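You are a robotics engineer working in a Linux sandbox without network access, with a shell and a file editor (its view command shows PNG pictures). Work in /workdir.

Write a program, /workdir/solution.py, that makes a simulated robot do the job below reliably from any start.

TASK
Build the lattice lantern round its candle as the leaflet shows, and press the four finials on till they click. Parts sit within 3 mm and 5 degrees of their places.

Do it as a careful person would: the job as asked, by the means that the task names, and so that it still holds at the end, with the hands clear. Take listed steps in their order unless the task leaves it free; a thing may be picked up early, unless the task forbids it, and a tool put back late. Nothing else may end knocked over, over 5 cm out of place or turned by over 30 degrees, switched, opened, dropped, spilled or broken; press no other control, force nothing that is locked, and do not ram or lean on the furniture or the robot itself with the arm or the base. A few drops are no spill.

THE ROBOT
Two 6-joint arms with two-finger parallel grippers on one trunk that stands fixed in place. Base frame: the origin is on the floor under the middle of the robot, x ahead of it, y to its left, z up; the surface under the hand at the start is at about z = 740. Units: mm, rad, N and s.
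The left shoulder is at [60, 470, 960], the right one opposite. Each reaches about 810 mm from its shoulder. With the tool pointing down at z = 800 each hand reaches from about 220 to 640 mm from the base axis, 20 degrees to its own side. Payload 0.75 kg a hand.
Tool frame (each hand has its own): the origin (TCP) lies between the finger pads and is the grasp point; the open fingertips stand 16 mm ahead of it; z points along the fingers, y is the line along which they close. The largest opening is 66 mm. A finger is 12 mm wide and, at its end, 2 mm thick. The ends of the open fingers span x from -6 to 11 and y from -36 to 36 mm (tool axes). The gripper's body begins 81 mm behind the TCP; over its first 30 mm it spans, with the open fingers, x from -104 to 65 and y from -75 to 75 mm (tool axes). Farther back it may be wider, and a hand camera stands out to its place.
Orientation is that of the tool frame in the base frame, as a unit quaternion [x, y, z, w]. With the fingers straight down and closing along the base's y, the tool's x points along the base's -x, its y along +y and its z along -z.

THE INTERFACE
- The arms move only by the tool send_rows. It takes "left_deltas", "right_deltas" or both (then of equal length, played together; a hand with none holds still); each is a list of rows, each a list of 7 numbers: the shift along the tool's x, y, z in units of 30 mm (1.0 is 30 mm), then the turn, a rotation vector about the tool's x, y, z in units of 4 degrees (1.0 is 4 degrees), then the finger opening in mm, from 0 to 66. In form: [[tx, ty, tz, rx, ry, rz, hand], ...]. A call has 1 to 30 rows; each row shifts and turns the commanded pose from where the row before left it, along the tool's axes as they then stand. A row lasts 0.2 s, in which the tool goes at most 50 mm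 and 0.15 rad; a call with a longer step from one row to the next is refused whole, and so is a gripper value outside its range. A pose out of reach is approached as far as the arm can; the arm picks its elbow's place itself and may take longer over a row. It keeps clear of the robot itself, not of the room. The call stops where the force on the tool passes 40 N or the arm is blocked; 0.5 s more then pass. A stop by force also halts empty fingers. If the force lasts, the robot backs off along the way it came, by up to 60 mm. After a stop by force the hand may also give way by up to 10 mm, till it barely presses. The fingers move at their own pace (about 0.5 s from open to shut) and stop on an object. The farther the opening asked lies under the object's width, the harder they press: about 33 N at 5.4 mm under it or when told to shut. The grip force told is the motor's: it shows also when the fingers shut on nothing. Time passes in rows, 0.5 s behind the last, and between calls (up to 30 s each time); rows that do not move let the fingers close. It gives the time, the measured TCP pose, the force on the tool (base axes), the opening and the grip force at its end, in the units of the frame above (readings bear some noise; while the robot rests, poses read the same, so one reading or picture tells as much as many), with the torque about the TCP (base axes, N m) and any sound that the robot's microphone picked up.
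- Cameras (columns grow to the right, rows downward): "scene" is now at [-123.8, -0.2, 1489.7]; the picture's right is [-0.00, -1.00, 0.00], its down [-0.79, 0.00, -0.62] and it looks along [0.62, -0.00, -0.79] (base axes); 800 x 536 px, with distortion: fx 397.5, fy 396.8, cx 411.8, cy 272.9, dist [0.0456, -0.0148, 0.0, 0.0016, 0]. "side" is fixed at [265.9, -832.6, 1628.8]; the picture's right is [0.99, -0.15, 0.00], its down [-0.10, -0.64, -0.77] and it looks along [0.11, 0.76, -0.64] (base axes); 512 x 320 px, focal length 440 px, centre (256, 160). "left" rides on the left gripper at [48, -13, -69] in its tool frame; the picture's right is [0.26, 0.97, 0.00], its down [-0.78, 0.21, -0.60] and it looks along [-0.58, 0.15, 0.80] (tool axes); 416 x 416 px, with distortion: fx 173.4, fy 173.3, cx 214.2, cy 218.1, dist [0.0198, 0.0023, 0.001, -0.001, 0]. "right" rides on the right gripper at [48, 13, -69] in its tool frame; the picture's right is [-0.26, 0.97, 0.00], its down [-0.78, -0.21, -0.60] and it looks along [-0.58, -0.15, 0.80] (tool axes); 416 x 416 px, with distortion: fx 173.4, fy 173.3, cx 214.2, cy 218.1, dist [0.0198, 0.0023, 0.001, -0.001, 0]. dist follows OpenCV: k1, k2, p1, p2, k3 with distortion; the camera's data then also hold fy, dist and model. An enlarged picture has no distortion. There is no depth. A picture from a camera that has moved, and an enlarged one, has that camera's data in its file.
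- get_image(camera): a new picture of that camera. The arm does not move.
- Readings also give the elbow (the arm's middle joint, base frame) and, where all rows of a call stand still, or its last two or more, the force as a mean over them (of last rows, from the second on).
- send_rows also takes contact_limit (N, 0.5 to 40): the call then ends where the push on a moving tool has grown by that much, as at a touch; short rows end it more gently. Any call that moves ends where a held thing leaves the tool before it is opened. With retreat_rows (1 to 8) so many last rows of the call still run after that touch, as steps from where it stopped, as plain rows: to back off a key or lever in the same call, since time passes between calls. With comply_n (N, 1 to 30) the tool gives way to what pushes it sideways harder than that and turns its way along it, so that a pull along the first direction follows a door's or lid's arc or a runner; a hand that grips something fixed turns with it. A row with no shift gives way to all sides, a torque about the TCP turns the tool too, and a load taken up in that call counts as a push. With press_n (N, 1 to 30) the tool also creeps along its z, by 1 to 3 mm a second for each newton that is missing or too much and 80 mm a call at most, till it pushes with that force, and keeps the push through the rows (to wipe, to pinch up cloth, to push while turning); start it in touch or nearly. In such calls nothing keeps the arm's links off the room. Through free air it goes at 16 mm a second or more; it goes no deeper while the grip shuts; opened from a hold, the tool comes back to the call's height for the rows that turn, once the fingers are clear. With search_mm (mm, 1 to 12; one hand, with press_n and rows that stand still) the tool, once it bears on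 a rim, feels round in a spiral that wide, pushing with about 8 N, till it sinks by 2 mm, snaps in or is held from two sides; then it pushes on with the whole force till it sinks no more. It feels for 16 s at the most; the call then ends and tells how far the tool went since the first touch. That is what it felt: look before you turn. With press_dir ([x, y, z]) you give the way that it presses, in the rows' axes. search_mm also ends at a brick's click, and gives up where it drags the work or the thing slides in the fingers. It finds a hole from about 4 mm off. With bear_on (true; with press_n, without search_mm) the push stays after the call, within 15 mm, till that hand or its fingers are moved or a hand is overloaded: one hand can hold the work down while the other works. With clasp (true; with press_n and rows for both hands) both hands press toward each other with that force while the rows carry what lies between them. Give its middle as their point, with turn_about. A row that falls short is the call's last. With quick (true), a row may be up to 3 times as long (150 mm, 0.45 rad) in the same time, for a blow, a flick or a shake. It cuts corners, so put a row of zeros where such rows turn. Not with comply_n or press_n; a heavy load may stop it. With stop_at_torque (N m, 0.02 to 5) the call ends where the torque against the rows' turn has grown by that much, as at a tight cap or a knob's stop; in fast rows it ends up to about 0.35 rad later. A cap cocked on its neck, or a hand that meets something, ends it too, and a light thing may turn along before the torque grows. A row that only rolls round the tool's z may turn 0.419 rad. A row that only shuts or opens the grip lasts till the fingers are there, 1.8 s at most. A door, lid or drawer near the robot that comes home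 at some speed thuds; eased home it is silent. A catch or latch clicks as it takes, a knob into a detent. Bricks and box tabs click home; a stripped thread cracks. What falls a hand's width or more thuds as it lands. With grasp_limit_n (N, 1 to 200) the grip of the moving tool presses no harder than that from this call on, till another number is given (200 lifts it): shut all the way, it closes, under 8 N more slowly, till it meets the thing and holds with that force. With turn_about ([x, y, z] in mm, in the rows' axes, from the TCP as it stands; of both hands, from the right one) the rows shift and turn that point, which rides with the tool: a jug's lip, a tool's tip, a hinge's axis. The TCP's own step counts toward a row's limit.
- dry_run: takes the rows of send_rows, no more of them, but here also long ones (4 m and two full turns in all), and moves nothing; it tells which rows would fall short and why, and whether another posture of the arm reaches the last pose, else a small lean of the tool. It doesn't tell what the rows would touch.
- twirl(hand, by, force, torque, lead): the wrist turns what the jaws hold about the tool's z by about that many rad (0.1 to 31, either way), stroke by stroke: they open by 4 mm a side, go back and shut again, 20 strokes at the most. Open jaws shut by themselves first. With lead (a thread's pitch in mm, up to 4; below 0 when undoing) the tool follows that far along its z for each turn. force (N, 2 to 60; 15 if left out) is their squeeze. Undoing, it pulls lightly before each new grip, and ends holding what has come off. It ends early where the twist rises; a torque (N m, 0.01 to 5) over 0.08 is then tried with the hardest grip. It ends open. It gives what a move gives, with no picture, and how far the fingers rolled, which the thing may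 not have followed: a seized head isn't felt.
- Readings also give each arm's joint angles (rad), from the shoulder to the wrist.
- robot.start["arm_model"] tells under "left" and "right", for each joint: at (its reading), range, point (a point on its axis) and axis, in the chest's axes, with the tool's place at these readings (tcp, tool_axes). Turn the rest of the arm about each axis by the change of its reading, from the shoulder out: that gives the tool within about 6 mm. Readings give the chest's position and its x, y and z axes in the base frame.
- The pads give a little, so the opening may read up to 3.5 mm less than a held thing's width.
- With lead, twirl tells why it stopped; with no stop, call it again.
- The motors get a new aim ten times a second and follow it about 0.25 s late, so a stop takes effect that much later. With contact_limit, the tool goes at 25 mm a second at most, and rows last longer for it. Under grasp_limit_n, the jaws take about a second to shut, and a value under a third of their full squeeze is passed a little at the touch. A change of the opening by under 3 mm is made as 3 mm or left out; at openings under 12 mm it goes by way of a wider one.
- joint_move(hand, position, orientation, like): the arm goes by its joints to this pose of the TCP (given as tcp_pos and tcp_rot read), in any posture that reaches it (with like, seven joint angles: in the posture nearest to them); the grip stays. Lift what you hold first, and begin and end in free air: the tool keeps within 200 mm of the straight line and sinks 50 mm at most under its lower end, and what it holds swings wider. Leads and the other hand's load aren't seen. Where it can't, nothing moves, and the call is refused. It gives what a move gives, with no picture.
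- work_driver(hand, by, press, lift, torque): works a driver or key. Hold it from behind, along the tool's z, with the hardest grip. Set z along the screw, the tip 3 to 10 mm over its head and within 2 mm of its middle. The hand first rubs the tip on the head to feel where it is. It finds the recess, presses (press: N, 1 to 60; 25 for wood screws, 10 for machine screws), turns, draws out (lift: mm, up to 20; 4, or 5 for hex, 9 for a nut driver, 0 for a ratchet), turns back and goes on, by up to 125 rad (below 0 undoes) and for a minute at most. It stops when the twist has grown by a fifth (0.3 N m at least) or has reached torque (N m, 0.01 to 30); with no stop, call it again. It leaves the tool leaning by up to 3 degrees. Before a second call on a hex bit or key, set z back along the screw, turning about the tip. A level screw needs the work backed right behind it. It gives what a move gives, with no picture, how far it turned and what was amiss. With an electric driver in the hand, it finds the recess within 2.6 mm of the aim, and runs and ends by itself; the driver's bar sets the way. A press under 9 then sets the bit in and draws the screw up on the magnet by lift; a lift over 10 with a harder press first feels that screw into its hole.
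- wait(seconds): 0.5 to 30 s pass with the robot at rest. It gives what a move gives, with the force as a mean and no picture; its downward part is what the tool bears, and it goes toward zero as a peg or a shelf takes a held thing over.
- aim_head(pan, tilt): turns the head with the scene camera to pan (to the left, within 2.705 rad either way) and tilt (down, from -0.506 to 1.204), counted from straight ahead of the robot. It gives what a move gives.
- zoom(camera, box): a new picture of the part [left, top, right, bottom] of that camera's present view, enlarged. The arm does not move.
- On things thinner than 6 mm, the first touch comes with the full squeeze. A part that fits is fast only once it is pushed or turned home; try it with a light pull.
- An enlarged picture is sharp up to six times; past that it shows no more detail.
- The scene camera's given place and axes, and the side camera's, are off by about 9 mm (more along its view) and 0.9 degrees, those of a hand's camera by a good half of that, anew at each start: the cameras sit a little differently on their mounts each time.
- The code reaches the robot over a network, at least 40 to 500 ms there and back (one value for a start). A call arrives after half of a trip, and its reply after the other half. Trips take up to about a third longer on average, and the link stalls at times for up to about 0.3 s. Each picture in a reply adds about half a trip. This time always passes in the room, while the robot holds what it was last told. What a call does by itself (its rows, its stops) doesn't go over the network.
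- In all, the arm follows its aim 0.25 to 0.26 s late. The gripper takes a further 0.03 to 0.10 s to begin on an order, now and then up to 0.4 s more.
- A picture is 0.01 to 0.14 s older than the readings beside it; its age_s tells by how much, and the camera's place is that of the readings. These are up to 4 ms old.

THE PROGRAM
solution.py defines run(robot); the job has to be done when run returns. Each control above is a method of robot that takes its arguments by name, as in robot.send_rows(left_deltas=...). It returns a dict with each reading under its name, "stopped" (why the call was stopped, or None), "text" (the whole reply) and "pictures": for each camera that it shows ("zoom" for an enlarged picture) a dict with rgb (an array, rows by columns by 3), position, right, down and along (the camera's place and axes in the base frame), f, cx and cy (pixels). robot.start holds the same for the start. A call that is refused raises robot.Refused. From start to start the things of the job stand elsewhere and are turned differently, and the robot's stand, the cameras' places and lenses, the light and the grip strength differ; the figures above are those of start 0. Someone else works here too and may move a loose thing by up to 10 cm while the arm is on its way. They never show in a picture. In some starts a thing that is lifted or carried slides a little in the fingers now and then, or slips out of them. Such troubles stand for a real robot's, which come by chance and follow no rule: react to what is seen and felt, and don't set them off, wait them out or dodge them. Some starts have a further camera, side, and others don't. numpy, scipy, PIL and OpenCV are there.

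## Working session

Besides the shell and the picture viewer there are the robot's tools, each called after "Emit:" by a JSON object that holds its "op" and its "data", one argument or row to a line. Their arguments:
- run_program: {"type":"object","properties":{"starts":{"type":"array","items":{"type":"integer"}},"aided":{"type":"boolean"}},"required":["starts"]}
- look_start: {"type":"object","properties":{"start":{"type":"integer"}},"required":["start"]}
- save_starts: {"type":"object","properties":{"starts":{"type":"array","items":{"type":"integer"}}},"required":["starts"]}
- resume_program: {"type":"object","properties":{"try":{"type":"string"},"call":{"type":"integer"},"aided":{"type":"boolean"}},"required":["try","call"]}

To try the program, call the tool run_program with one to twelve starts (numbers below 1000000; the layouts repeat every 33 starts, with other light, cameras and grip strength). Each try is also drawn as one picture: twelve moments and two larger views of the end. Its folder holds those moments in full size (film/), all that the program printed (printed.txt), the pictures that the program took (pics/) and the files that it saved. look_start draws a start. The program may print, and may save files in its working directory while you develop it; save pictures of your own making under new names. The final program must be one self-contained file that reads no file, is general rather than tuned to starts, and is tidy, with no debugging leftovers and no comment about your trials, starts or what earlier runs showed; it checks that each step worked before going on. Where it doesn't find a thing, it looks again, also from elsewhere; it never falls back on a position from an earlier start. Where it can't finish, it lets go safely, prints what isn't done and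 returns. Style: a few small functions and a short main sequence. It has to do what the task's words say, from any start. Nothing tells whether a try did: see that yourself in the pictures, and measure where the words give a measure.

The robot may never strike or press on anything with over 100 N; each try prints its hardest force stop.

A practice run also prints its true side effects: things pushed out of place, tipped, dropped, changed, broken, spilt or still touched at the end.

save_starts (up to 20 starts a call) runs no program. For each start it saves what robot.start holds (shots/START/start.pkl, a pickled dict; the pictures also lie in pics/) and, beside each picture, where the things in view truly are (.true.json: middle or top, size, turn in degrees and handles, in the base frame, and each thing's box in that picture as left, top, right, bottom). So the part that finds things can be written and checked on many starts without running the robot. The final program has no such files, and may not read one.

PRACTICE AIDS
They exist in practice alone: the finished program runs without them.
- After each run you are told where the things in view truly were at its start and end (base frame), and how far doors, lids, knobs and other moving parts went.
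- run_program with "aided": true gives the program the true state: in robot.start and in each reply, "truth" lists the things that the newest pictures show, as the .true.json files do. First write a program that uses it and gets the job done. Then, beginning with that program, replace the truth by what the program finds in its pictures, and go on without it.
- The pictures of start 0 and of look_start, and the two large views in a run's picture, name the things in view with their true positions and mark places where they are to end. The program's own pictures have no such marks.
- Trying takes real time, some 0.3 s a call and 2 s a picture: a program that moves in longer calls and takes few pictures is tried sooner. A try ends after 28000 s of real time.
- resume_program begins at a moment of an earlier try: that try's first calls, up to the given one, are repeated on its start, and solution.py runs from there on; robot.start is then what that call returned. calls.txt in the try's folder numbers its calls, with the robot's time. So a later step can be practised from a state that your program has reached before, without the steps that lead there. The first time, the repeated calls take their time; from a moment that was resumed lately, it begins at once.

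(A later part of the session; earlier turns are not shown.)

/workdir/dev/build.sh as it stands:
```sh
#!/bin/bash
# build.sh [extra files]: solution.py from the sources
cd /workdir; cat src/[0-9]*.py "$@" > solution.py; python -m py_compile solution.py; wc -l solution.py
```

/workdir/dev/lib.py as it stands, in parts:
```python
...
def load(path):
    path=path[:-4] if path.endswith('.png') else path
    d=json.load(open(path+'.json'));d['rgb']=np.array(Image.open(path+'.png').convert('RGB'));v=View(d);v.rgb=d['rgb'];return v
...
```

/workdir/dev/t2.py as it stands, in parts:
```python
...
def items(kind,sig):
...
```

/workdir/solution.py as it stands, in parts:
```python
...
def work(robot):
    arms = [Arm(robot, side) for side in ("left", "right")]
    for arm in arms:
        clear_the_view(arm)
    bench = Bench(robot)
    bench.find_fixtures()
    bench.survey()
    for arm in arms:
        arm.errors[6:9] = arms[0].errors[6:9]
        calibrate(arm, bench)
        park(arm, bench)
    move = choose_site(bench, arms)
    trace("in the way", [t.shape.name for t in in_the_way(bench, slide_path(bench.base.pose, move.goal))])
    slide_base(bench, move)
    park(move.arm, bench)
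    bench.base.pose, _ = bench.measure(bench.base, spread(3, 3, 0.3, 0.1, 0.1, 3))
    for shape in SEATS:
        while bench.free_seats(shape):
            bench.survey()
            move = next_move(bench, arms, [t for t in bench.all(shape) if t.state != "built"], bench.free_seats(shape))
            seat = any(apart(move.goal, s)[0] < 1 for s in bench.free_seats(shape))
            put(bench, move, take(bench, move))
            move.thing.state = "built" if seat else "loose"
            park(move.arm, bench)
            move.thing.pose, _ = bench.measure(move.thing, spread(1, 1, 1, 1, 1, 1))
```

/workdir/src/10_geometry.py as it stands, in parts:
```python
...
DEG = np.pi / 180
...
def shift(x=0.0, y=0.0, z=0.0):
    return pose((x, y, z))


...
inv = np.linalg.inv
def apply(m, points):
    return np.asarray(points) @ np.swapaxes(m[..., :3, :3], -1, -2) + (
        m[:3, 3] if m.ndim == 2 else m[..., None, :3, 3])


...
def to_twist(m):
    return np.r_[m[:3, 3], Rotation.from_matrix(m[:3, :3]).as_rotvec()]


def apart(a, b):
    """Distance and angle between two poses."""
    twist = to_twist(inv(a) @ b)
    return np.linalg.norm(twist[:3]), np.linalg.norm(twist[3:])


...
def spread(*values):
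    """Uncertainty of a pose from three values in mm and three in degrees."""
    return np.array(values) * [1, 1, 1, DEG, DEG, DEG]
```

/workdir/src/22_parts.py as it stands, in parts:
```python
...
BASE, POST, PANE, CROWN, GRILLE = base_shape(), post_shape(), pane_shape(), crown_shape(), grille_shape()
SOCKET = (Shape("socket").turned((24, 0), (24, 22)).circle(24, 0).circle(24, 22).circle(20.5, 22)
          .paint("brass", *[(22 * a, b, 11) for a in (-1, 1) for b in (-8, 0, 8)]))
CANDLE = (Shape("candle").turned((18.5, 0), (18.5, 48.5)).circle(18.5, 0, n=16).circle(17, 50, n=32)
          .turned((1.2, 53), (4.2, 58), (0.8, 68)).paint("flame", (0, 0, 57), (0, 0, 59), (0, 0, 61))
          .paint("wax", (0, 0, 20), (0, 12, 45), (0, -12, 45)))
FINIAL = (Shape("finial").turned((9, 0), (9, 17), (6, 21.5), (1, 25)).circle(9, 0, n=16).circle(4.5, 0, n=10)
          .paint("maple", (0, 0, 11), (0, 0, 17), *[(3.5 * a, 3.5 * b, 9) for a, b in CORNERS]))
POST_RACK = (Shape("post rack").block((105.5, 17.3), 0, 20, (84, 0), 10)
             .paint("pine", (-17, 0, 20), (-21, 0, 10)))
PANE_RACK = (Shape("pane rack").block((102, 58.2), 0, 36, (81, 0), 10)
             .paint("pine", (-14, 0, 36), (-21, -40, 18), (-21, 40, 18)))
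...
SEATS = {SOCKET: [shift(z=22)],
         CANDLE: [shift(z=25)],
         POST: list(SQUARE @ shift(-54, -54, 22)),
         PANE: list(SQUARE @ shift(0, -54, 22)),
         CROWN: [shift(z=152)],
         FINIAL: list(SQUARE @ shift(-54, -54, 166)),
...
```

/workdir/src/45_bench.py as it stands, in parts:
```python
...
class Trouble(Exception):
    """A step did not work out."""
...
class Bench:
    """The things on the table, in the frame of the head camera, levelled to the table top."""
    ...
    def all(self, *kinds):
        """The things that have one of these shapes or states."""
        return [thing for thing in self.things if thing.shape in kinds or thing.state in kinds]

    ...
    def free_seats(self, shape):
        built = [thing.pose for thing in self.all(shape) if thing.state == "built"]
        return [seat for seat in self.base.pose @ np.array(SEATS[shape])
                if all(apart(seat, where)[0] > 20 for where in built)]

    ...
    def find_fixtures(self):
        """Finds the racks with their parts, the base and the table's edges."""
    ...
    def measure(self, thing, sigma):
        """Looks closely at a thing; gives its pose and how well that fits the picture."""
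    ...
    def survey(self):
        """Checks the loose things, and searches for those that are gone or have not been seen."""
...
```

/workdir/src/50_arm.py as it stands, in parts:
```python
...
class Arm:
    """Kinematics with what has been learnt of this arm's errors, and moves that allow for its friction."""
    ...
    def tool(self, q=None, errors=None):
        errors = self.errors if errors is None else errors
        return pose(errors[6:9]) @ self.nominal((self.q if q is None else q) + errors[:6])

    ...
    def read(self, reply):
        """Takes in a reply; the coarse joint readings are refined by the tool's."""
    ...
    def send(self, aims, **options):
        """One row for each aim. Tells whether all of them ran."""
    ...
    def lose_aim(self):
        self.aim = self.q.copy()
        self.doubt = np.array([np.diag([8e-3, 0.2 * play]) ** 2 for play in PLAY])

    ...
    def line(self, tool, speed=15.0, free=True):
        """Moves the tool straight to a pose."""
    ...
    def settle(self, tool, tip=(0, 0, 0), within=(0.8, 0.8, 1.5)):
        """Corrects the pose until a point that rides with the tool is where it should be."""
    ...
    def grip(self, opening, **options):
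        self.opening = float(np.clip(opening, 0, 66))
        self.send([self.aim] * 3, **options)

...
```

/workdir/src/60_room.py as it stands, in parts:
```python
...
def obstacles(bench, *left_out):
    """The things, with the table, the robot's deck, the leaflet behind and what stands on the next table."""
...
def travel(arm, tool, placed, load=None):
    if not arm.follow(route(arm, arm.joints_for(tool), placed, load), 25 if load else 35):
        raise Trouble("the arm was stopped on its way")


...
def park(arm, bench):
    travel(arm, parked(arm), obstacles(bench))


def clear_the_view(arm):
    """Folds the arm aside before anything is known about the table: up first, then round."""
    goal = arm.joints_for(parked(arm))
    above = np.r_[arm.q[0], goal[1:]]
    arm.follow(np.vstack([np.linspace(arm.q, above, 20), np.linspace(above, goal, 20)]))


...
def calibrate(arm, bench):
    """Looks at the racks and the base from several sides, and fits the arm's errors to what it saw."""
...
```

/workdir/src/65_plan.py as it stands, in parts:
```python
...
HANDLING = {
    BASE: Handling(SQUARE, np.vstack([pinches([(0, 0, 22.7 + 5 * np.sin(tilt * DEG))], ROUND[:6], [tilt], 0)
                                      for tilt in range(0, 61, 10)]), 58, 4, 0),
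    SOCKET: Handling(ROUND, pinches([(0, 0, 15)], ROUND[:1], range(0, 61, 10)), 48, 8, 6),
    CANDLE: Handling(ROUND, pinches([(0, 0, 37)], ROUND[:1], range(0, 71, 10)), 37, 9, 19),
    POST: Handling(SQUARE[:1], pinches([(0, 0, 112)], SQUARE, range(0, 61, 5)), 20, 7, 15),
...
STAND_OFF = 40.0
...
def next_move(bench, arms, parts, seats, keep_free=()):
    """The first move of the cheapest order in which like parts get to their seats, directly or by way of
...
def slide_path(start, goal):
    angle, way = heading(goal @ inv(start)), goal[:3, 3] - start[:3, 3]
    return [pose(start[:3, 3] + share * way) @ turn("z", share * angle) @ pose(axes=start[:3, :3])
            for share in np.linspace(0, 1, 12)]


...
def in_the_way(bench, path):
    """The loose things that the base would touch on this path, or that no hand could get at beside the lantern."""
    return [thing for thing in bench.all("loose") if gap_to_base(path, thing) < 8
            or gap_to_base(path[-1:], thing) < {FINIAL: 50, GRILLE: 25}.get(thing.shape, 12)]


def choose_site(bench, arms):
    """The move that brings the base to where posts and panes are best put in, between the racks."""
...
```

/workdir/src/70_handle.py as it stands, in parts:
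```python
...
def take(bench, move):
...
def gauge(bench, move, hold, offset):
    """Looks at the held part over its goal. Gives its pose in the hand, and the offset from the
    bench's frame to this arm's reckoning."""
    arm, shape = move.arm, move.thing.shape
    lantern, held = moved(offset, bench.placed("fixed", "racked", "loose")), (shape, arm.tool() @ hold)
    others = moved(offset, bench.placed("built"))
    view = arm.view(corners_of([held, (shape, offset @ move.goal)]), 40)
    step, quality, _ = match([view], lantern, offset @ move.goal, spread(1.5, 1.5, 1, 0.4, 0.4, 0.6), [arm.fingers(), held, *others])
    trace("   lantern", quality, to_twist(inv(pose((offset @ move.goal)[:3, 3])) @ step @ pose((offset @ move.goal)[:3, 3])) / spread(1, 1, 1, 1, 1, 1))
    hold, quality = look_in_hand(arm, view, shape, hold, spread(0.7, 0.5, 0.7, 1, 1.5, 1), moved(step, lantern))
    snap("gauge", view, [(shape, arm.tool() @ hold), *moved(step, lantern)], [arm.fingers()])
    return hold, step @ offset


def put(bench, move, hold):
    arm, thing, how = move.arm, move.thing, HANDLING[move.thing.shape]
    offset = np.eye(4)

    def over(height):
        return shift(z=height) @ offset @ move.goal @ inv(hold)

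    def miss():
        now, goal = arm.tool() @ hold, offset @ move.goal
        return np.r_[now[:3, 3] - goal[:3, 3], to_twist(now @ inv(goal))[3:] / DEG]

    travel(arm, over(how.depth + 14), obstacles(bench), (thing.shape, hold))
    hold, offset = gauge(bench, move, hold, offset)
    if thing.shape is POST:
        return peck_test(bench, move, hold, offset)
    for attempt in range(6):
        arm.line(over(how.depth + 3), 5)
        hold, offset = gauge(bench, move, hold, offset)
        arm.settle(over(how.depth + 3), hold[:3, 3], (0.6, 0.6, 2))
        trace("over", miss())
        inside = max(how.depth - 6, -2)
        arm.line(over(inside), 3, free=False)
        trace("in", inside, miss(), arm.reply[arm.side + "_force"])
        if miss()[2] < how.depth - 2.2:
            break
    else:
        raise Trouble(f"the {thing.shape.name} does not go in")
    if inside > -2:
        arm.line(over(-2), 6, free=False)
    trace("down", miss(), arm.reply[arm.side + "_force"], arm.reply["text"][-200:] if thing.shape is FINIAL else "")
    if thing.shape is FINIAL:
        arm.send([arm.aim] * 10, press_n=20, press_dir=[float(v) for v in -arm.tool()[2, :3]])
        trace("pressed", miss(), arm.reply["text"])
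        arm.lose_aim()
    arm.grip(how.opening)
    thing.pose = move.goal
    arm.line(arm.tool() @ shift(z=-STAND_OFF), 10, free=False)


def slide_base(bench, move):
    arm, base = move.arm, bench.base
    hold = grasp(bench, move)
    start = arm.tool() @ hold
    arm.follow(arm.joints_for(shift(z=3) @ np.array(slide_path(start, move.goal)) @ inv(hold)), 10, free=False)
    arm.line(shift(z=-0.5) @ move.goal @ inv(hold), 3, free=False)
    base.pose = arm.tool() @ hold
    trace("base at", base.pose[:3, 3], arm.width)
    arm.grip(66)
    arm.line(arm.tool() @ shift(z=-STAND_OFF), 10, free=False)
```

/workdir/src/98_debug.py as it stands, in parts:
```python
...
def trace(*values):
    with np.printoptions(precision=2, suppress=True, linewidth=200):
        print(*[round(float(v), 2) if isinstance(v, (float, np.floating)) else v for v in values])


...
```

```bash
cd /workdir; python - <<'E'
import re
s=open('src/70_handle.py').read()
a=s.index('def put('); b=s.index('def slide_base')
new='''def put(bench, move, hold):
    arm, thing, how = move.arm, move.thing, HANDLING[move.thing.shape]
    offset, tip = np.eye(4), (0, 0, -15 if thing.shape is POST else 0)

    def over(height, aside=(0, 0)):
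        return shift(*aside, height) @ offset @ move.goal @ inv(hold)

    def miss():
        now, goal = arm.tool() @ hold, offset @ move.goal
        return np.r_[apply(now, tip) - apply(goal, tip), to_twist(now @ inv(goal))[3:] / DEG]

    travel(arm, over(how.depth + 14), obstacles(bench), (thing.shape, hold))
    hold, offset = gauge(bench, move, hold, offset)
    inside = max(how.depth - 6, -2)
    for attempt in range(16):
        arm.line(over(how.depth + 8), 5)
        hold, offset = gauge(bench, move, hold, offset)
        arm.line(over(how.depth + 3.5), 3)
        arm.settle(over(how.depth + 3.5), apply(hold, tip), (0.6, 0.6, 2))
        trace("over", miss())
        arm.line(over(inside), 2, free=False)
        trace("in", inside, miss(), arm.reply[arm.side + "_force"])
        if miss()[2] < how.depth - 2.2:
            break
    else:
        raise Trouble(f"the {thing.shape.name} does not go in")
    hold, offset = gauge(bench, move, hold, offset)
    trace("seen", miss())
    for height in (100, 60, 20, -2):
        if inside > height:
            arm.line(over(height), 4, free=False)
            trace("down", height, miss(), arm.reply[arm.side + "_force"], arm.reply["text"][-200:] if thing.shape is FINIAL else "")
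            hold, offset = gauge(bench, move, hold, offset)
            trace("seen", miss())
    if thing.shape is FINIAL:
        arm.send([arm.aim] * 10, press_n=20, press_dir=[float(v) for v in -arm.tool()[2, :3]])
        trace("pressed", miss(), arm.reply["text"])
        arm.lose_aim()
    arm.grip(how.opening)
    thing.pose = move.goal
    arm.line(arm.tool() @ shift(z=-STAND_OFF), 10, free=False)


'''
s=s[:a]+new+s[b:]
s=s.replace('spread(0.7, 0.5, 0.7, 1, 1.5, 1), moved','spread(0.7, 0.5, 0.7, 0.7, 2, 0.7), moved')
open('src/70_handle.py','w').write(s)
E
cat > dev/ck.py <<'E'


import pickle, io, os


class Counted:
    def __init__(s, robot, n=0): s.robot, s.n = robot, n
    def __getattr__(s, name):
        a = getattr(s.robot, name)
        if not callable(a) or name == 'Refused': return a
        def call(**k):
            s.n += 1
            return a(**k)
        return call


def named():
    return {**{s.name: s for s in (BASE, POST, PANE, CROWN, GRILLE, SOCKET, CANDLE, FINIAL, POST_RACK, PANE_RACK)},
            **{k: v for k, v in globals().items() if isinstance(v, type) and k in ('Arm', 'Bench', 'View', 'Thing')}}


def checkpoint(robot, bench, arms):
    ids = {id(v): k for k, v in named().items()}; ids[id(robot)] = 'robot'
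    class P(pickle.Pickler):
        def persistent_id(s, o): return ids.get(id(o))
    for arm in arms: arm.reply = {k: v for k, v in arm.reply.items() if k != 'pictures'}
    with open(f'ck{robot.n}.pkl', 'wb') as f: P(f).dump((bench, arms))
    print('CHECKPOINT', robot.n, [(t.shape.name[:3]) for t in bench.all('built')])


def restore(robot, path):
    objs = {**named(), 'robot': robot}
    class U(pickle.Unpickler):
        def persistent_load(s, k): return objs[k]
    robot.n = int(os.path.basename(path)[2:-4])
    return U(open(path, 'rb')).load()
E
cat > dev/x4.py <<'E'


RESUME = None


def run(robot):
    try:
        work(Counted(robot))
    except (SystemExit, Trouble) as e:
        print("END", e)


def work(robot):
    if RESUME:
        bench, arms = restore(robot, RESUME)
    else:
        arms = [Arm(robot, side) for side in ("left", "right")]
        for arm in arms:
            clear_the_view(arm)
        bench = Bench(robot)
        bench.find_fixtures()
        bench.survey()
        for arm in arms:
            arm.errors[6:9] = arms[0].errors[6:9]
            calibrate(arm, bench)
            park(arm, bench)
        move = choose_site(bench, arms)
        trace("in the way", [t.shape.name for t in in_the_way(bench, slide_path(bench.base.pose, move.goal))])
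        slide_base(bench, move)
        park(move.arm, bench)
        bench.base.pose, _ = bench.measure(bench.base, spread(3, 3, 0.3, 0.1, 0.1, 3))
    for shape in SEATS:
        while bench.free_seats(shape):
            checkpoint(robot, bench, arms)
            bench.survey()
            move = next_move(bench, arms, [t for t in bench.all(shape) if t.state != "built"], bench.free_seats(shape))
            seat = any(apart(move.goal, s)[0] < 1 for s in bench.free_seats(shape))
            put(bench, move, take(bench, move))
            move.thing.state = "built" if seat else "loose"
            park(move.arm, bench)
            bench.base.pose, _ = bench.measure(bench.base, spread(2, 2, 0.3, 0.1, 0.1, 2))
            move.thing.pose, _ = bench.measure(move.thing, spread(1, 1, 1, 1, 1, 1))
            trace("placed", to_twist(inv(move.goal) @ move.thing.pose) / spread(1, 1, 1, 1, 1, 1))
E
dev/build.sh dev/ck.py dev/x4.py
```

```text
1328 solution.py
```

Emit:
{"op": "run_program", "data": {
  "starts": [15]
}}

```text
start 15: the program crashed; ended at 1366 s after 590 calls; force stops 0; side effects: none; picture: runs/020_start15/film.png
truly, at the start (base frame, mm): lantern base middle [553.0, -3.0, 754.0], turned 156.0 degrees; brass candle socket middle [367.0, -125.0, 751.0], turned -159.0 degrees; battery candle middle [367.0, 124.0, 774.0], turned -52.0 degrees; grooved post middle [441.0, 145.0, 830.0], turned -90.0 degrees; grooved post middle [497.0, 145.0, 830.0], turned -90.0 degrees; grooved post middle [553.0, 145.0, 830.0], turned -90.0 degrees; grooved post middle [609.0, 145.0, 830.0], turned -90.0 degrees; lattice pane middle [444.0, -180.0, 810.0], turned -90.0 degrees; lattice pane middle [498.0, -180.0, 810.0], turned -90.0 degrees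; lattice pane middle [552.0, -180.0, 810.0], turned -90.0 degrees; lattice pane middle [606.0, -180.0, 810.0], turned -90.0 degrees; crown frame middle [620.0, 253.0, 754.0], turned -3.0 degrees; lattice grille middle [373.0, 255.0, 757.0], turned -83.0 degrees; finial middle [416.0, -281.0, 749.0], turned 144.0 degrees; finial middle [413.0, -330.0, 749.0], turned -32.0 degrees; finial middle [492.0, -294.0, 749.0], turned 94.0 degrees
truly, at the end (base frame, mm): lantern base middle [433.0, -17.0, 754.0], turned 170.0 degrees; brass candle socket middle [433.0, -17.0, 773.0], turned -140.0 degrees; battery candle middle [433.0, -17.0, 800.0], turned 178.0 degrees; grooved post middle [477.0, -80.0, 832.0], turned 80.0 degrees; grooved post middle [496.0, 27.0, 832.0], turned 170.0 degrees; grooved post middle [371.0, -61.0, 832.0], turned -10.0 degrees; grooved post middle [389.0, 45.0, 832.0], turned -100.0 degrees; lattice pane middle [424.0, -70.0, 826.0], turned 170.0 degrees; lattice pane middle [380.0, -8.0, 826.0], turned -100.0 degrees; lattice pane middle [486.0, -27.0, 826.0], turned -100.0 degrees; lattice pane middle [442.0, 36.0, 826.0], turned 170.0 degrees; crown frame middle [433.0, -17.0, 899.0], turned -100.0 degrees; lattice grille middle [373.0, 255.0, 757.0], turned -83.0 degrees; finial middle [496.0, 27.0, 919.0], turned -174.0 degrees; finial middle [463.0, 14.0, 771.0], turned 154.0 degrees; finial middle [370.0, 81.0, 749.0], turned 169.0 degrees
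 -0.46 -0.   -0.   -0.13]
   in hand 0.46 [-0.07  0.02 -0.06 -0.01 -0.18  0.01]
      [s135]
seen [-1.31  0.33  4.01  0.15  0.54  0.09]
down -2 [-0.86  0.34 -0.26  0.1   0.46 -0.01] [-2.3, -2.1, 5.2] ght joints allow a turn about the tool's z of: [4.887, -1.222]
chest position: [0.1, -0.0, 960.2]
chest axes: [[1.0, 0.0, 0.0001], [0.0, 1.0, 0.0], [-0.0001, 0.0, 1.0]]
head pan, tilt: [-0.002, 0.901]
   lantern 0.04 [-0.89 -0.62  0.25  0.05  0.01  0.23]
   in hand 0.4 [-0.03 -0.03  0.01  0.01 -0.19 -0.01]
      [s136]
seen [ 0.01  1.02 -0.49  0.19  0.56 -0.25]
pressed [ 0.83  5.75 -1.03  2.49  0.19 -0.36] t: 1347.8
left_tcp_pos: [235.3, 544.8, 1073.9]
left_tcp_rot: [0.04, 0.999, -0.025, 0.0]
left_force: [1.0, 0.2, -0.2]
left_mean force: [-0.01, -0.14, -0.07]
left_ft_torque: [-0.01, -0.02, 0.01]
left_grip_width: 50.4
left_gripper_force: 0.0
left_joint angles: [-0.45, -0.541, 0.0, 2.028, 0.044, 1.681, -0.527]
left_elbow: [-33.1, 425.1, 1248.1]
right_tcp_pos: [372.5, -51.8, 927.4]
right_tcp_rot: [0.81, -0.386, -0.404, -0.176]
right_force: [1.3, -4.3, 21.2]
right_mean force: [-0.3, -3.83, 16.73]
right_ft_torque: [-0.1, 0.28, 0.13]
right_grip_width: 16.8
right_gripper_force: 33.0
right_joint angles: [0.623, 0.668, 0.0, 1.272, 0.92, 1.415, -1.887]
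right_elbow: [249.0, -334.0, 1159.1]
right joints allow a turn about the tool's z of: [4.887, -1.047]
chest position: [-0.2, -0.1, 960.2]
chest axes: [[1.0, 0.0, 0.0003], [0.0, 1.0, 0.0001], [-0.0003, -0.0001, 1.0]]
head pan, tilt: [-0.002, 0.901]
measure base 0.07 [-1.57  0.47 -0.02 -0.   -0.    1.92]
      [s137]
measure finial 0.33 [ 0.4   2.79  0.07  0.22 -0.03  0.  ]
      [s138]
placed [ 1.83 -2.21  0.07 -0.17 -0.15 -0.  ]
CHECKPOINT 589 ['pos', 'pos', 'pos', 'pos', 'pan', 'pan', 'pan', 'pan', 'bas', 'cro', 'soc', 'can', 'fin', 'fin', 'fin', 'fin']
Traceback (most recent call last):
  File "solution.py", line 1293, in run
    work(Counted(robot))
    ~~~~^^^^^^^^^^^^^^^^
  File "solution.py", line 1321, in work
    move = next_move(bench, arms, [t for t in bench.all(shape) if t.state != "built"], bench.free_seats(shape))
  File "solution.py", line 1029, in next_move
    shape, places = parts[0].shape, [part.pose for part in parts] + seats
                    ~~~~~^^^
IndexError: list index out of range
```

```bash
cd /workdir; grep -v -E '^\s+\[s|^left_|^right_|^chest|^head|^calib|^search|right joints' runs/020*/printed.txt | grep -v -E '^\s+(lantern|in hand|settle)' | cut -c1-150 | sed -n 1,260p
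```

```text
edges -155.26 -396.0 372.0
errors [ 0.18 -0.02  0.02 -0.41 -0.7   2.73 -0.44 -0.58  0.21  1.61 -0.49  2.09 -0.49  0.3  -0.91] [3.76 1.44 4.27 7.07 8.11 4.17 8.23]
errors [ 0.11 -0.1   0.05 -0.66 -0.48 -1.53 -0.45 -0.37 -0.36  1.16 -0.06  1.5  -1.41 -0.36 -0.96] [ 6.79  8.42  3.13  2.99  1.44 15.1   1.53]
site 4.48 [378.    14.44] 15.0 1.32
in the way ['candle']
sight base 0.76 [-1.   -0.6   0.94  0.09 -0.07  0.32]
grasp 55.7 [ 1.94  0.58  0.52 -0.17  0.33  0.27]
base at [381.36  12.71 739.2 ] 55.7
measure base 0.85 [-0.1   2.66 -0.04  0.    0.06 -2.03]
CHECKPOINT 79 ['bas']
plan socket 0.84 0 0 0.84 right 20.0
sight socket 0.68 [ 0.44 -0.69  0.04 -0.08 -0.24  0.  ]
grasp 46.5 [-0.81 -0.23 -0.08  0.07 -0.22 -0.06]
over [ 0.12 -0.03  8.7   0.28 -0.03 -0.34]
in 0 [ 0.86  1.62  0.97  0.04  0.04 -0.09] [-1.1, -2.0, -0.3]
seen [ 0.31  0.69  1.1   0.05  0.03 -0.08]
down -2 [ 0.75  0.29 -0.08 -0.06 -0.13 -0.11] [-1.5, -2.3, 3.3] 
seen [ 0.62  0.29  0.06 -0.04 -0.17 -0.15]
measure base 0.84 [ 0.64  1.28 -0.01  0.    0.05 -0.02]
measure socket 0.78 [ 0.76  1.58  0.58 -0.2   0.03 -0.  ]
placed [ 1.6   0.62  0.57 -0.12  0.16 -0.  ]
CHECKPOINT 106 ['bas', 'soc']
plan candle 0.01 0 0 0.01 left 10.0
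sight candle 0.47 [-0.95 -0.87  0.91  0.36  0.02  0.02]
grasp 35.3 [ 0.35  0.66 -0.15 -0.04 -0.04  0.03]
over [-0.09 -0.15 21.5  -0.08 -0.04 -0.02]
in 13 [-0.11  0.94 13.02  0.01 -0.11 -0.13] [0.2, 0.4, 1.6]
seen [-0.41  1.07 12.91  0.15  0.05 -0.13]
down -2 [ 0.58 -0.11  1.24  0.06 -0.03 -0.03] [-0.2, 1.5, 8.0] 
seen [ 0.39 -0.08  1.35  0.25  0.24 -0.1 ]
measure base 0.85 [-0.05  0.09 -0.02  0.    0.03  0.  ]
measure candle 0.63 [ 0.94 -0.13  0.78 -0.13 -0.12 -0.  ]
placed [-0.1   1.04  0.78  0.16 -0.09 -0.  ]
CHECKPOINT 134 ['bas', 'soc', 'can']
plan post 1.61 0 0 0.77 left 20.0
sight post 0.83 [ 0.52 -0.74 -0.05  0.49 -0.1   0.73]
grasp 19.3 [ 0.21 -0.31 -1.3  -0.1  -0.07 -0.1 ]
over [-0.31  0.14 17.54 -0.    0.08  0.11]
in 9 [-0.97  0.86  8.57  0.1   0.22 -0.13] [-1.1, 0.2, 1.1]
seen [-0.12 -0.25  8.4  -0.38 -0.07 -0.27]
down -2 [ 0.74 -0.02  0.94 -0.15 -0.16  0.19] [-0.9, 0.4, 4.4] 
seen [ 0.14 -0.29  0.84 -0.24 -0.2   0.21]
measure base 0.85 [-0.01  0.03 -0.    0.01  0.03  0.03]
measure post 0.84 [ 0.23 -0.11  0.14 -0.12  0.2  -0.05]
placed [-0.25  0.08  0.14  0.23  0.07 -0.05]
CHECKPOINT 166 ['pos', 'bas', 'soc', 'can']
plan post 0.84 0 0 0.0 left 10.0
sight post 0.74 [ 0.6  -0.12 -0.32  0.41 -0.26  0.39]
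grasp 18.8 [-0.06  0.76 -0.08 -0.08  0.07 -0.11]
over [ 0.21 -0.44 18.71 -0.09 -0.14 -0.01]
in 9 [ 1.07 -1.83 14.37 -0.37 -0.24  0.08] [-1.0, 0.3, 7.3]
over [ 0.57 -0.28 19.41 -0.09 -0.09  0.06]
in 9 [ 0.13 -0.75  9.64 -0.17  0.03 -0.07] [0.3, 0.6, 1.2]
seen [-0.35  0.11  9.65  0.38  0.15 -0.16]
down -2 [ 0.27 -0.87  0.34 -0.1   0.1   0.13] [1.2, -0.8, 6.8] 
seen [-0.09  0.12  0.2   0.22  0.26  0.15]
measure base 0.85 [ 0.   -0.01  0.01  0.01  0.02  0.  ]
measure post 0.76 [ 0.23 -0.09  0.15 -0.08  0.21  0.07]
placed [ 0.07  0.18  0.15  0.04 -0.22  0.07]
CHECKPOINT 205 ['pos', 'pos', 'bas', 'soc', 'can']
plan post 0.84 0 1 0.52 left 30.0
sight post 0.67 [ 0.11 -0.28  0.18  0.07 -0.03  0.07]
grasp 19.0 [ 0.66  0.6   0.55 -0.09 -0.21  0.36]
over [-0.46  0.41 18.84  0.14  0.04 -0.1 ]
in 9 [ 0.52  0.28 10.66  0.18 -0.06  0.03] [-1.3, 2.8, 0.0]
seen [ 0.02  0.18 10.41  0.16  0.01 -0.07]
down -2 [-0.13 -0.69  1.53 -0.04  0.02 -0.07] [0.3, -0.2, 1.6] 
seen [-0.06 -0.3   1.34  0.02  0.12 -0.15]
measure base 0.83 [-0.01 -0.08 -0.01  0.01  0.02  0.06]
measure post 0.8 [ 0.33 -0.42  0.13 -0.12  0.07 -0.18]
placed [ 0.11 -0.61  0.13 -0.1   0.1  -0.18]
CHECKPOINT 234 ['pos', 'pos', 'pos', 'bas', 'soc', 'can']
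plan post 0.32 0 0 0.32 left 30.0
sight post 0.68 [ 0.88  0.18 -0.19  0.19 -0.28 -0.16]
grasp 19.0 [-0.72  0.24 -0.17 -0.33 -0.2  -0.09]
over [-0.38 -0.75 18.72 -0.2   0.02  0.15]
in 9 [ 2.96 -1.68 14.97 -0.45 -0.64  0.13] [-0.9, 0.9, 8.0]
over [-0.3  -0.2  18.74 -0.04  0.06 -0.03]
in 9 [ 2.84 -2.48 15.67 -0.3  -0.57 -0.61] [-1.7, 0.3, 9.9]
over [-0.07  0.55 18.66  0.21 -0.16 -0.1 ]
in 9 [ 0.36  0.76  8.27  0.09 -0.05  0.06] [-1.2, -0.1, 2.1]
seen [ 0.22  0.59  8.26  0.05 -0.09 -0.06]
down -2 [ 1.72  0.23  0.6   0.1  -0.33 -0.11] [-1.1, -0.6, 7.6] 
seen [ 0.63  0.09  0.37  0.01  0.21 -0.15]
measure base 0.81 [ 0.07 -0.02  0.01 -0.    0.02 -0.04]
measure post 0.73 [ 0.55 -0.15  0.34 -0.12  0.19 -0.34]
placed [ 0.36  0.25  0.34 -0.21 -0.08 -0.34]
CHECKPOINT 286 ['pos', 'pos', 'pos', 'pos', 'bas', 'soc', 'can']
plan pane 3.23 2 0 1.44 right 49.0
sight pane 0.6 [ 0.36  0.41  0.31  0.4  -0.03  0.35]
grasp 3.9 [-0.66  0.04  0.2  -0.09 -0.3   0.19]
over [ -0.4    0.56 132.55   0.06   0.07  -0.  ]
in 124 [ -1.71   2.34 130.84   0.75  -0.02   0.02] [-2.1, -1.9, 4.1]
over [  0.21   0.33 134.74   0.01  -0.19   0.12]
in 124 [  0.73   0.97 127.51   0.22  -0.42   0.27] [2.2, 1.5, 1.4]
seen [  0.39   0.69 127.15  -0.11  -0.45   0.43]
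down 100 [ -0.87   1.28 100.06   0.02  -0.03   0.13] [0.7, 0.8, 0.8] 
seen [ -0.78   1.01 100.02  -0.1    0.14   0.63]
down 60 [-0.28  0.49 59.27 -0.1   0.32 -0.04] [0.2, 0.9, 1.0] 
seen [-0.94  1.   58.95 -0.65  0.36  0.27]
down 20 [-1.    2.21 21.94  0.24  0.13 -0.05] [0.1, 1.1, 1.3] 
seen [-1.29  0.57 22.43  0.28  0.55 -0.09]
down -2 [-0.47  2.62  0.84  0.4   0.15 -0.01] [0.4, -1.1, 3.4] 
seen [-0.88  1.96  0.65  0.31 -0.04 -0.16]
measure base 0.8 [-0.    0.02  0.03 -0.   -0.   -0.  ]
measure pane 0.65 [ 0.27  0.56  0.22  0.09 -0.26 -0.61]
placed [-0.52  0.69  0.22  0.27  0.03 -0.61]
CHECKPOINT 326 ['pos', 'pos', 'pos', 'pos', 'pan', 'bas', 'soc', 'can']
plan pane 1.8 0 2 0.06 right 21.0
sight pane 0.48 [-0.14 -0.79  0.33  0.34  0.21  0.28]
grasp 3.9 [ 0.31  0.77  1.05 -0.15 -0.02  0.09]
over [  0.38  -0.06 132.59  -0.09  -0.03   0.01]
in 124 [ -0.34  -0.55 124.42  -0.01   0.01   0.09] [3.2, 5.7, 0.6]
seen [  0.37  -0.59 124.23  -0.05  -0.12   0.21]
down 100 [ 0.46  0.44 98.01 -0.15  0.02  0.23] [0.4, -0.6, -0.1] 
seen [ 0.8   0.33 97.99 -0.13 -0.1   0.21]
down 60 [ 0.63 -0.26 58.33 -0.28 -0.02  0.23] [-0.8, 0.4, -0.2] 
seen [-1.22 -0.82 58.07 -0.44  0.62  0.08]
down 20 [-0.13  0.4  19.37 -0.01 -0.01  0.2 ] [-0.8, -0.7, 1.7] 
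seen [-1.52 -0.02 19.14 -0.17  0.55  0.16]
down -2 [ 0.98  1.76 -0.43 -0.02 -0.18 -0.04] [0.5, 0.2, 5.1] 
seen [ 1.85  1.45 -0.56  0.38 -0.56  0.15]
measure base 0.8 [ 0.01  0.03  0.02  0.   -0.    0.03]
measure pane 0.58 [-0.28  0.59 -0.25 -0.01  0.03  0.04]
placed [ 0.17 -0.62 -0.25  0.01 -0.03  0.04]
CHECKPOINT 360 ['pos', 'pos', 'pos', 'pos', 'pan', 'pan', 'bas', 'soc', 'can']
plan pane 1.73 1 0 1.67 right 42.0
sight pane 0.56 [ 0.67  0.9   0.27  0.43 -0.06  0.27]
grasp 3.9 [ 0.18  0.34 -0.13 -0.3  -0.03  0.19]
over [ -0.03   0.12 133.88   0.09   0.    -0.1 ]
in 124 [  0.91  -0.29 123.62   0.18  -0.16  -0.33] [2.9, 6.8, -0.1]
seen [  0.3   -0.6  122.82   0.2    0.07  -0.19]
down 100 [ -1.13   0.34 101.68   0.19  -0.13  -0.17] [0.1, 0.1, 1.0] 
seen [ -2.06   0.31 101.72   0.16   0.41  -0.45]
down 60 [ 0.31  0.03 63.73  0.32  0.04 -0.37] [-0.2, 1.1, 0.2] 
seen [-0.02  0.37 63.23  0.52  0.47 -0.62]
down 20 [-0.5   1.21 21.88  0.23 -0.16  0.19] [1.3, 1.6, 1.2] 
seen [-3.52 -0.31 21.29 -0.3   1.5  -0.11]
down -2 [-2.36  1.42  0.75 -0.01 -0.11  0.01] [-0.3, -0.3, 2.3] 
seen [-3.54  1.25  0.57  0.22  0.84  0.38]
measure base 0.81 [ 0.04  0.04  0.03 -0.   -0.   -0.02]
measure pane 0.62 [ 0.1  -0.7  -0.01 -0.6  -0.15 -0.08]
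placed [ 0.05  1.4  -0.01  0.62  0.01 -0.08]
CHECKPOINT 398 ['pos', 'pos', 'pos', 'pos', 'pan', 'pan', 'pan', 'bas', 'soc', 'can']
plan pane 0.06 0 0 0.06 right 21.0
sight pane 0.5 [ 0.16 -0.87  0.05  0.15  0.18  0.07]
grasp 3.9 [ 0.4   0.72  1.43 -0.28  0.06  0.03]
over [  0.93  -0.31 132.02  -0.07  -0.16  -0.13]
in 124 [  0.83   0.8  125.74   0.08  -0.15  -0.09] [2.1, 3.4, 0.8]
seen [  0.76   0.95 126.3    0.34  -0.37  -0.1 ]
down 100 [ 0.55 -0.53 97.96 -0.13  0.18  0.04] [-0.3, 0.9, 1.1] 
seen [-0.51 -1.37 97.08 -0.48  0.64  0.62]
down 60 [-1.49  1.55 61.18  0.1   0.16  0.39] [0.6, 0.0, 1.4] 
seen [-1.08  1.25 60.95 -0.    0.2   0.64]
down 20 [ 0.3   0.96 19.88  0.13 -0.05  0.14] [-0.3, 0.6, 1.1] 
seen [-0.14  1.9  19.95  0.62 -0.17  0.43]
down -2 [-1.22  0.94 -0.71  0.06  0.01  0.22] [-3.1, -3.0, 2.3] 
seen [-1.57  0.97 -0.55  0.14  0.35  0.44]
measure base 0.8 [-0.05  0.13  0.01 -0.01 -0.   -0.01]
measure pane 0.71 [ 0.14  0.78  0.1  -0.05 -0.04 -0.56]
placed [-0.66  0.34  0.1   0.03 -0.06 -0.56]
CHECKPOINT 439 ['pos', 'pos', 'pos', 'pos', 'pan', 'pan', 'pan', 'pan', 'bas', 'soc', 'can']
plan crown 0.27 0 0 0.27 left 20.0
sight crown 0.81 [-3.73 -0.65  3.39 -0.28 -0.08  0.37]
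grasp 33.3 [ 0.36  0.45 -0.92 -0.19  0.1  -0.  ]
over [ 0.52 -0.17 28.24 -0.04 -0.09  0.21]
in 19 [-1.78  0.68 16.65  0.08  0.33 -0.13] [-2.2, 1.1, -0.7]
seen [-1.23  0.65 16.27 -0.02  0.27  0.17]
down -2 [ 0.04 -1.26  0.58 -0.41 -0.05  0.11] [0.5, 0.7, 3.2] 
seen [-0.33 -0.58  0.04 -0.23  0.25 -0.09]
measure base 0.71 [-0.03 -0.03  0.01 -0.01 -0.01 -0.01]
measure crown 0.75 [ 0.16 -0.2   0.15 -0.08  0.13 -0.36]
placed [ 0.1  -0.24  0.15 -0.05  0.14 -0.36]
CHECKPOINT 469 ['pos', 'pos', 'pos', 'pos', 'pan', 'pan', 'pan', 'pan', 'bas', 'cro', 'soc', 'can']
plan finial 4.79 0 1 1.35 right 50.0
sight finial 0.67 [ 0.98 -0.42  0.08 -0.    0.09  1.13]
grasp 16.8 [-0.01 -0.14  0.14  0.11  0.01  0.04]
over [ 0.16 -0.22 14.08  0.13  0.   -0.22]
in 5 [ 0.3   1.43  4.09  0.36  0.27 -0.39] [0.6, 0.4, 2.1]
seen [ 0.68  0.56  3.58  0.45  0.09 -0.43]
down -2 [ 1.67  2.3   2.03  0.76 -0.47 -0.1 ] [0.2, 1.3, 4.5] ght joints allow a turn about the tool's z of: [1.745, -4.189]
seen [ 1.13  0.76  1.66  0.8  -0.56  0.03]
pressed [ 6.01  7.22  0.09  2.86 -2.82  0.69] t: 1146.5
heard: snap
measure base 0.05 [ 0.73  1.9   0.02 -0.01  0.    5.47]
measure finial 0.13 [0.12 0.59 0.21 0.07 0.01 0.  ]
placed [ 0.38  0.48  0.21  0.06 -0.02 -0.  ]
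CHECKPOINT 498 ['pos', 'pos', 'pos', 'pos', 'pan', 'pan', 'pan', 'pan', 'bas', 'cro', 'soc', 'can', 'fin']
plan finial 3.43 1 1 1.14 right 60.0
sight finial 0.6 [ 0.95  0.68  0.28  0.08  0.07 -0.84]
grasp 17.1 [ 0.3   0.1  -1.05  0.08 -0.08 -0.05]
over [ 0.07  0.14 15.35  0.23 -0.04  0.02]
in 5 [-0.03 -1.31  5.15 -0.24  0.12 -0.23] [0.2, -0.3, 0.9]
seen [-1.77 -1.52  5.1  -0.02 -0.02 -0.26]
down -2 [-0.23 -0.11 -0.95  0.13  0.12 -0.05] [-2.4, -2.2, 0.3] 4.9]
seen [-2.28 -0.21 -0.78  0.19  0.05  0.03]
pressed [  2.43   6.62 -35.55   2.39  -2.14   0.2 ] t: 1222.0
measure base 0.04 [ 0.15 -0.79  0.   -0.   -0.    4.78]
measure finial 0.37 [ 0.1  -0.98 -0.   -0.07 -0.01  0.  ]
placed [-1.   -0.04 -0.   -0.    0.07  0.  ]
CHECKPOINT 531 ['pos', 'pos', 'pos', 'pos', 'pan', 'pan', 'pan', 'pan', 'bas', 'cro', 'soc', 'can', 'fin', 'fin']
plan finial 2.28 0 0 1.17 right 60.0
sight finial 0.59 [ 2.01 -0.32 -0.03  0.01 -0.07 -0.52]
grasp 17.1 [ 0.58 -0.36  0.28 -0.19  0.17 -0.06]
over [-0.09 -0.45 13.59 -0.16  0.07 -0.06]
in 5 [ 0.63 -0.58  4.46 -0.23  0.18 -0.15] [0.0, -0.5, 1.0]
seen [-1.26 -0.49  6.41  0.49  0.24  0.38]
down -2 [ 0.52 -0.39 -1.33 -0.15 -0.2   0.05] [0.4, 1.2, 1.1] 7.2]
seen [-0.86 -0.01 -0.68  0.64 -0.09 -0.07]
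pressed [ 3.87  6.98 -0.8   3.75 -1.94 -0.28] t: 1286.7
measure base 0.05 [ 1.03 -3.04  0.02 -0.    0.    4.2 ]
measure finial 0.08 [ 0.59  0.69  0.56  0.01 -0.04 -0.  ]
placed [ 0.76 -0.52  0.56 -0.04 -0.02 -0.  ]
CHECKPOINT 561 ['pos', 'pos', 'pos', 'pos', 'pan', 'pan', 'pan', 'pan', 'bas', 'cro', 'soc', 'can', 'fin', 'fin', 'fin']
plan finial 1.11 0 0 1.11 right 50.0
sight finial 0.57 [ 1.84 -0.99  0.01 -0.04 -0.12 -0.28]
grasp 16.8 [ 0.04  0.68 -0.83 -0.   -0.31  0.06]
over [-0.15  0.15 14.53 -0.12  0.    0.02]
in 5 [-0.74  0.37  3.46  0.03  0.41 -0.04] [0.1, 0.0, 1.2]
seen [-1.31  0.33  4.01  0.15  0.54  0.09]
down -2 [-0.86  0.34 -0.26  0.1   0.46 -0.01] [-2.3, -2.1, 5.2] ght joints allow a turn about the tool's z of: [4.887, -1.222]
seen [ 0.01  1.02 -0.49  0.19  0.56 -0.25]
pressed [ 0.83  5.75 -1.03  2.49  0.19 -0.36] t: 1347.8
measure base 0.07 [-1.57  0.47 -0.02 -0.   -0.    1.92]
measure finial 0.33 [ 0.4   2.79  0.07  0.22 -0.03  0.  ]
placed [ 1.83 -2.21  0.07 -0.17 -0.15 -0.  ]
CHECKPOINT 589 ['pos', 'pos', 'pos', 'pos', 'pan', 'pan', 'pan', 'pan', 'bas', 'cro', 'soc', 'can', 'fin', 'fin', 'fin', 'fin']
Traceback (most recent call last):
  File "solution.py", line 1293, in run
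    work(Counted(robot))
    ~~~~^^^^^^^^^^^^^^^^
  File "solution.py", line 1321, in work
    move = next_move(bench, arms, [t for t in bench.all(shape) if t.state != "built"], bench.free_seats(shape))
  File "solution.py", line 1029, in next_move
    shape, places = parts[0].shape, [part.pose for part in parts] + seats
                    ~~~~~^^^
IndexError: list index out of range
```

View /workdir/runs/020_start15/film.png

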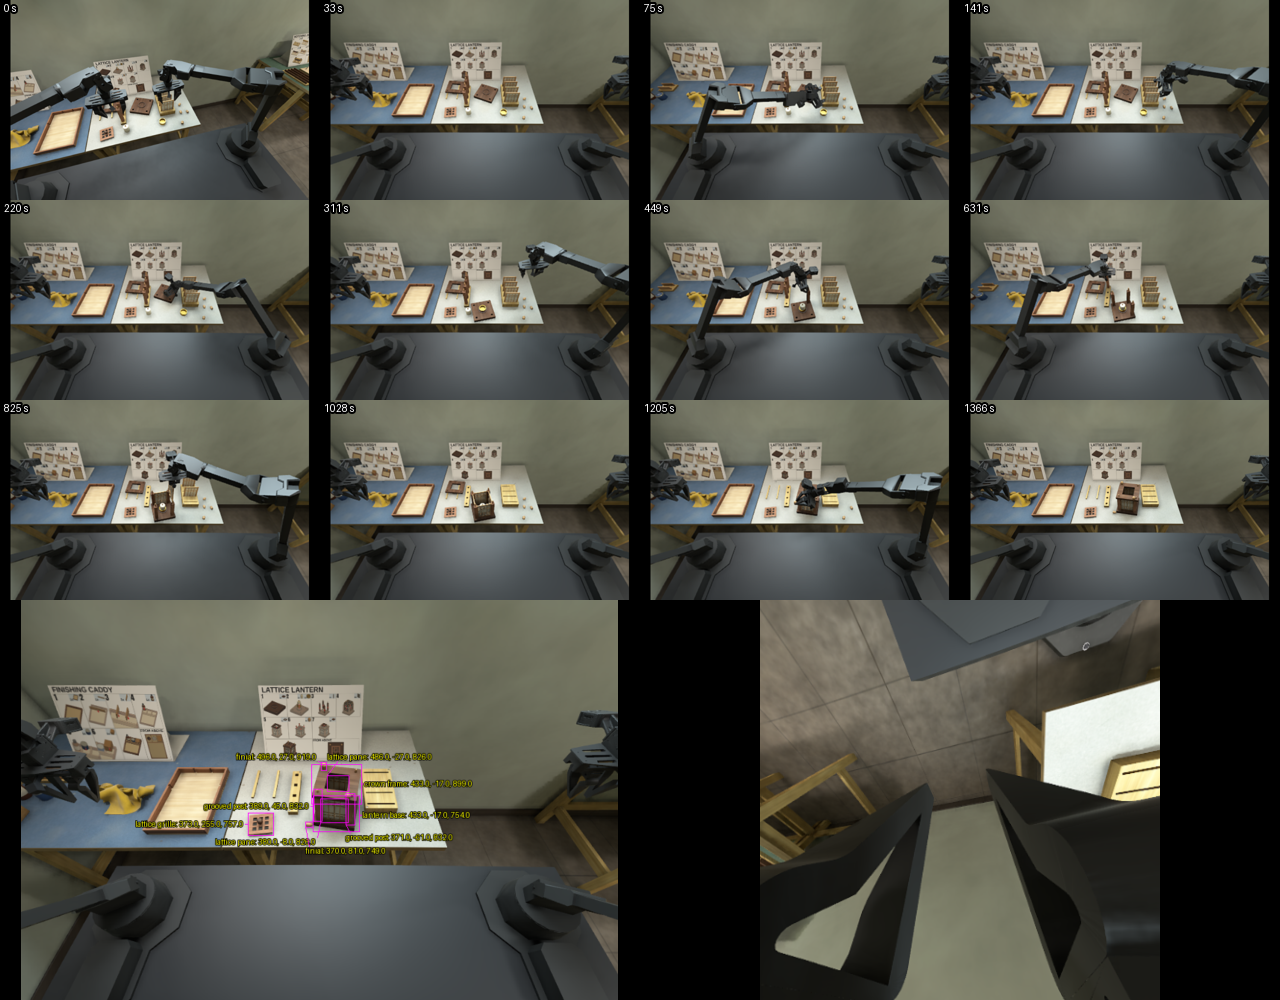

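```bash
cd /workdir; grep -n -E '^search' runs/020*/printed.txt | head -40; awk '/^plan finial 4.79/,/^CHECKPOINT 498/' runs/020*/printed.txt | cut -c1-170; sed -n 469,500p runs/020*/calls.txt | tr '\n' ';'
```

```text
1:search post rack [441.14 130.03 738.68] 0.65 0.97
2:search pane rack [ 441.88 -185.81  737.09] 0.75 0.94
3:search base [551.79 -11.47 738.17] 0.93 0.9
5:search crown [621.14 245.07 745.32] 0.86 0.97
6:search grille [373.5  248.7  739.98] 0.86 0.99
7:search socket [ 364.41 -131.6   739.67] 0.69 0.7
8:search candle [366.13 117.26 740.21] 0.49 0.97
9:search finial [ 424.16 -287.54  749.2 ] 0.76 0.98
10:search finial [ 396.33 -339.15  749.03] 0.64 0.88
11:search finial [ 496.68 -311.72  749.06] 0.8 0.91
12:search finial [ 312.7  -263.56  748.96] 0.74 0.85
plan finial 4.79 0 1 1.35 right 50.0
sight finial 0.67 [ 0.98 -0.42  0.08 -0.    0.09  1.13]
      [s107]
   settle [-0.07 -0.14  0.11]
grasp 16.8 [-0.01 -0.14  0.14  0.11  0.01  0.04]
   in hand 0.64 [-0.67 -0.12 -0.35 -0.15 -0.39  0.2 ]
      [s108]
   lantern 0.49 [-0.77 -1.35 -0.44 -0.06 -0.14  0.35]
   in hand 0.6 [-0.05 -0.02 -0.07  0.03 -0.15 -0.03]
      [s109]
   lantern 0.5 [-0.4   0.11  0.06 -0.04 -0.07  0.18]
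   in hand 0.55 [ 0.01 -0.03 -0.05  0.03 -0.02 -0.03]
      [s110]
   settle [1.51 1.4  6.31]
   settle [1.12 1.53 1.39]
   settle [ 0.16 -0.22 -0.42]
over [ 0.16 -0.22 14.08  0.13  0.   -0.22]
in 5 [ 0.3   1.43  4.09  0.36  0.27 -0.39] [0.6, 0.4, 2.1]
   lantern 0.66 [-0.42  0.89  0.47 -0.02 -0.08  0.04]
   in hand 0.49 [ 0.08  0.04 -0.02  0.04 -0.27 -0.05]
      [s111]
seen [ 0.68  0.56  3.58  0.45  0.09 -0.43]
down -2 [ 1.67  2.3   2.03  0.76 -0.47 -0.1 ] [0.2, 1.3, 4.5] ght joints allow a turn about the tool's z of: [1.745, -4.189]
chest position: [0.0, -0.0, 960.2]
chest axes: [[1.0, 0.0, 0.0001], [0.0, 1.0, 0.0], [-0.0001, 0.0, 1.0]]
head pan, tilt: [-0.002, 0.901]
   lantern 0.8 [ 0.5   1.53  0.38  0.03 -0.12 -0.12]
   in hand 0.57 [ 0.05  0.01 -0.06  0.03 -0.22 -0.04]
      [s112]
seen [ 1.13  0.76  1.66  0.8  -0.56  0.03]
pressed [ 6.01  7.22  0.09  2.86 -2.82  0.69] t: 1146.5
left_tcp_pos: [235.5, 544.9, 1073.6]
left_tcp_rot: [0.04, 0.999, -0.025, 0.0]
left_force: [1.0, 0.4, 0.8]
left_mean force: [0.28, -0.08, -0.02]
left_ft_torque: [0.0, -0.02, 0.0]
left_grip_width: 50.4
left_gripper_force: 0.1
left_joint angles: [-0.45, -0.541, 0.0, 2.026, 0.045, 1.681, -0.527]
left_elbow: [-33.1, 425.1, 1248.1]
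right_tcp_pos: [425.2, 85.7, 920.4]
right_tcp_rot: [-0.187, 0.879, 0.125, 0.421]
right_force: [-0.9, -2.5, 17.8]
right_mean force: [-0.1, -0.83, 13.16]
right_ft_torque: [-0.17, -0.13, -0.08]
right_grip_width: 16.8
right_gripper_force: 33.0
right_joint angles: [1.129, 0.747, 0.0, 1.152, -0.892, 0.642, 1.283]
right_elbow: [165.9, -246.2, 1139.8]
right joints allow a turn about the tool's z of: [1.745, -4.363]
chest position: [-0.1, -0.1, 960.2]
chest axes: [[1.0, 0.0, 0.0003], [0.0, 1.0, 0.0001], [-0.0003, -0.0001, 1.0]]
head pan, tilt: [-0.002, 0.901]
heard: snap
measure base 0.05 [ 0.73  1.9   0.02 -0.01  0.    5.47]
      [s113]
measure finial 0.13 [0.12 0.59 0.21 0.07 0.01 0.  ]
      [s114]
placed [ 0.38  0.48  0.21  0.06 -0.02 -0.  ]
CHECKPOINT 498 ['pos', 'pos', 'pos', 'pos', 'pan', 'pan', 'pan', 'pan', 'bas', 'cro', 'soc', 'can', 'fin']
469 1093.1 s zoom;470 1093.3 s zoom;471 1095.9 s send_rows;472 1102.5 s send_rows;473 1109.1 s send_rows;474 1109.1 s zoom;475 1111.0 s send_rows;476 1113.2 s send_rows;477 1114.5 s send_rows;478 1117.9 s send_rows;479 1118.1 s zoom;480 1124.8 s send_rows;481 1131.4 s send_rows;482 1131.4 s zoom;483 1133.3 s send_rows;484 1133.4 s zoom;485 1135.4 s send_rows;486 1137.2 s send_rows;487 1138.6 s send_rows;488 1141.4 s send_rows;489 1141.5 s zoom;490 1143.5 s send_rows;491 1143.6 s zoom;492 1146.5 s send_rows;493 1147.9 s send_rows;494 1150.5 s send_rows;495 1157.0 s send_rows;496 1163.6 s send_rows;497 1163.7 s zoom;498 1163.9 s zoom;499 1164.0 s zoom;500 1166.2 s send_rows;
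```

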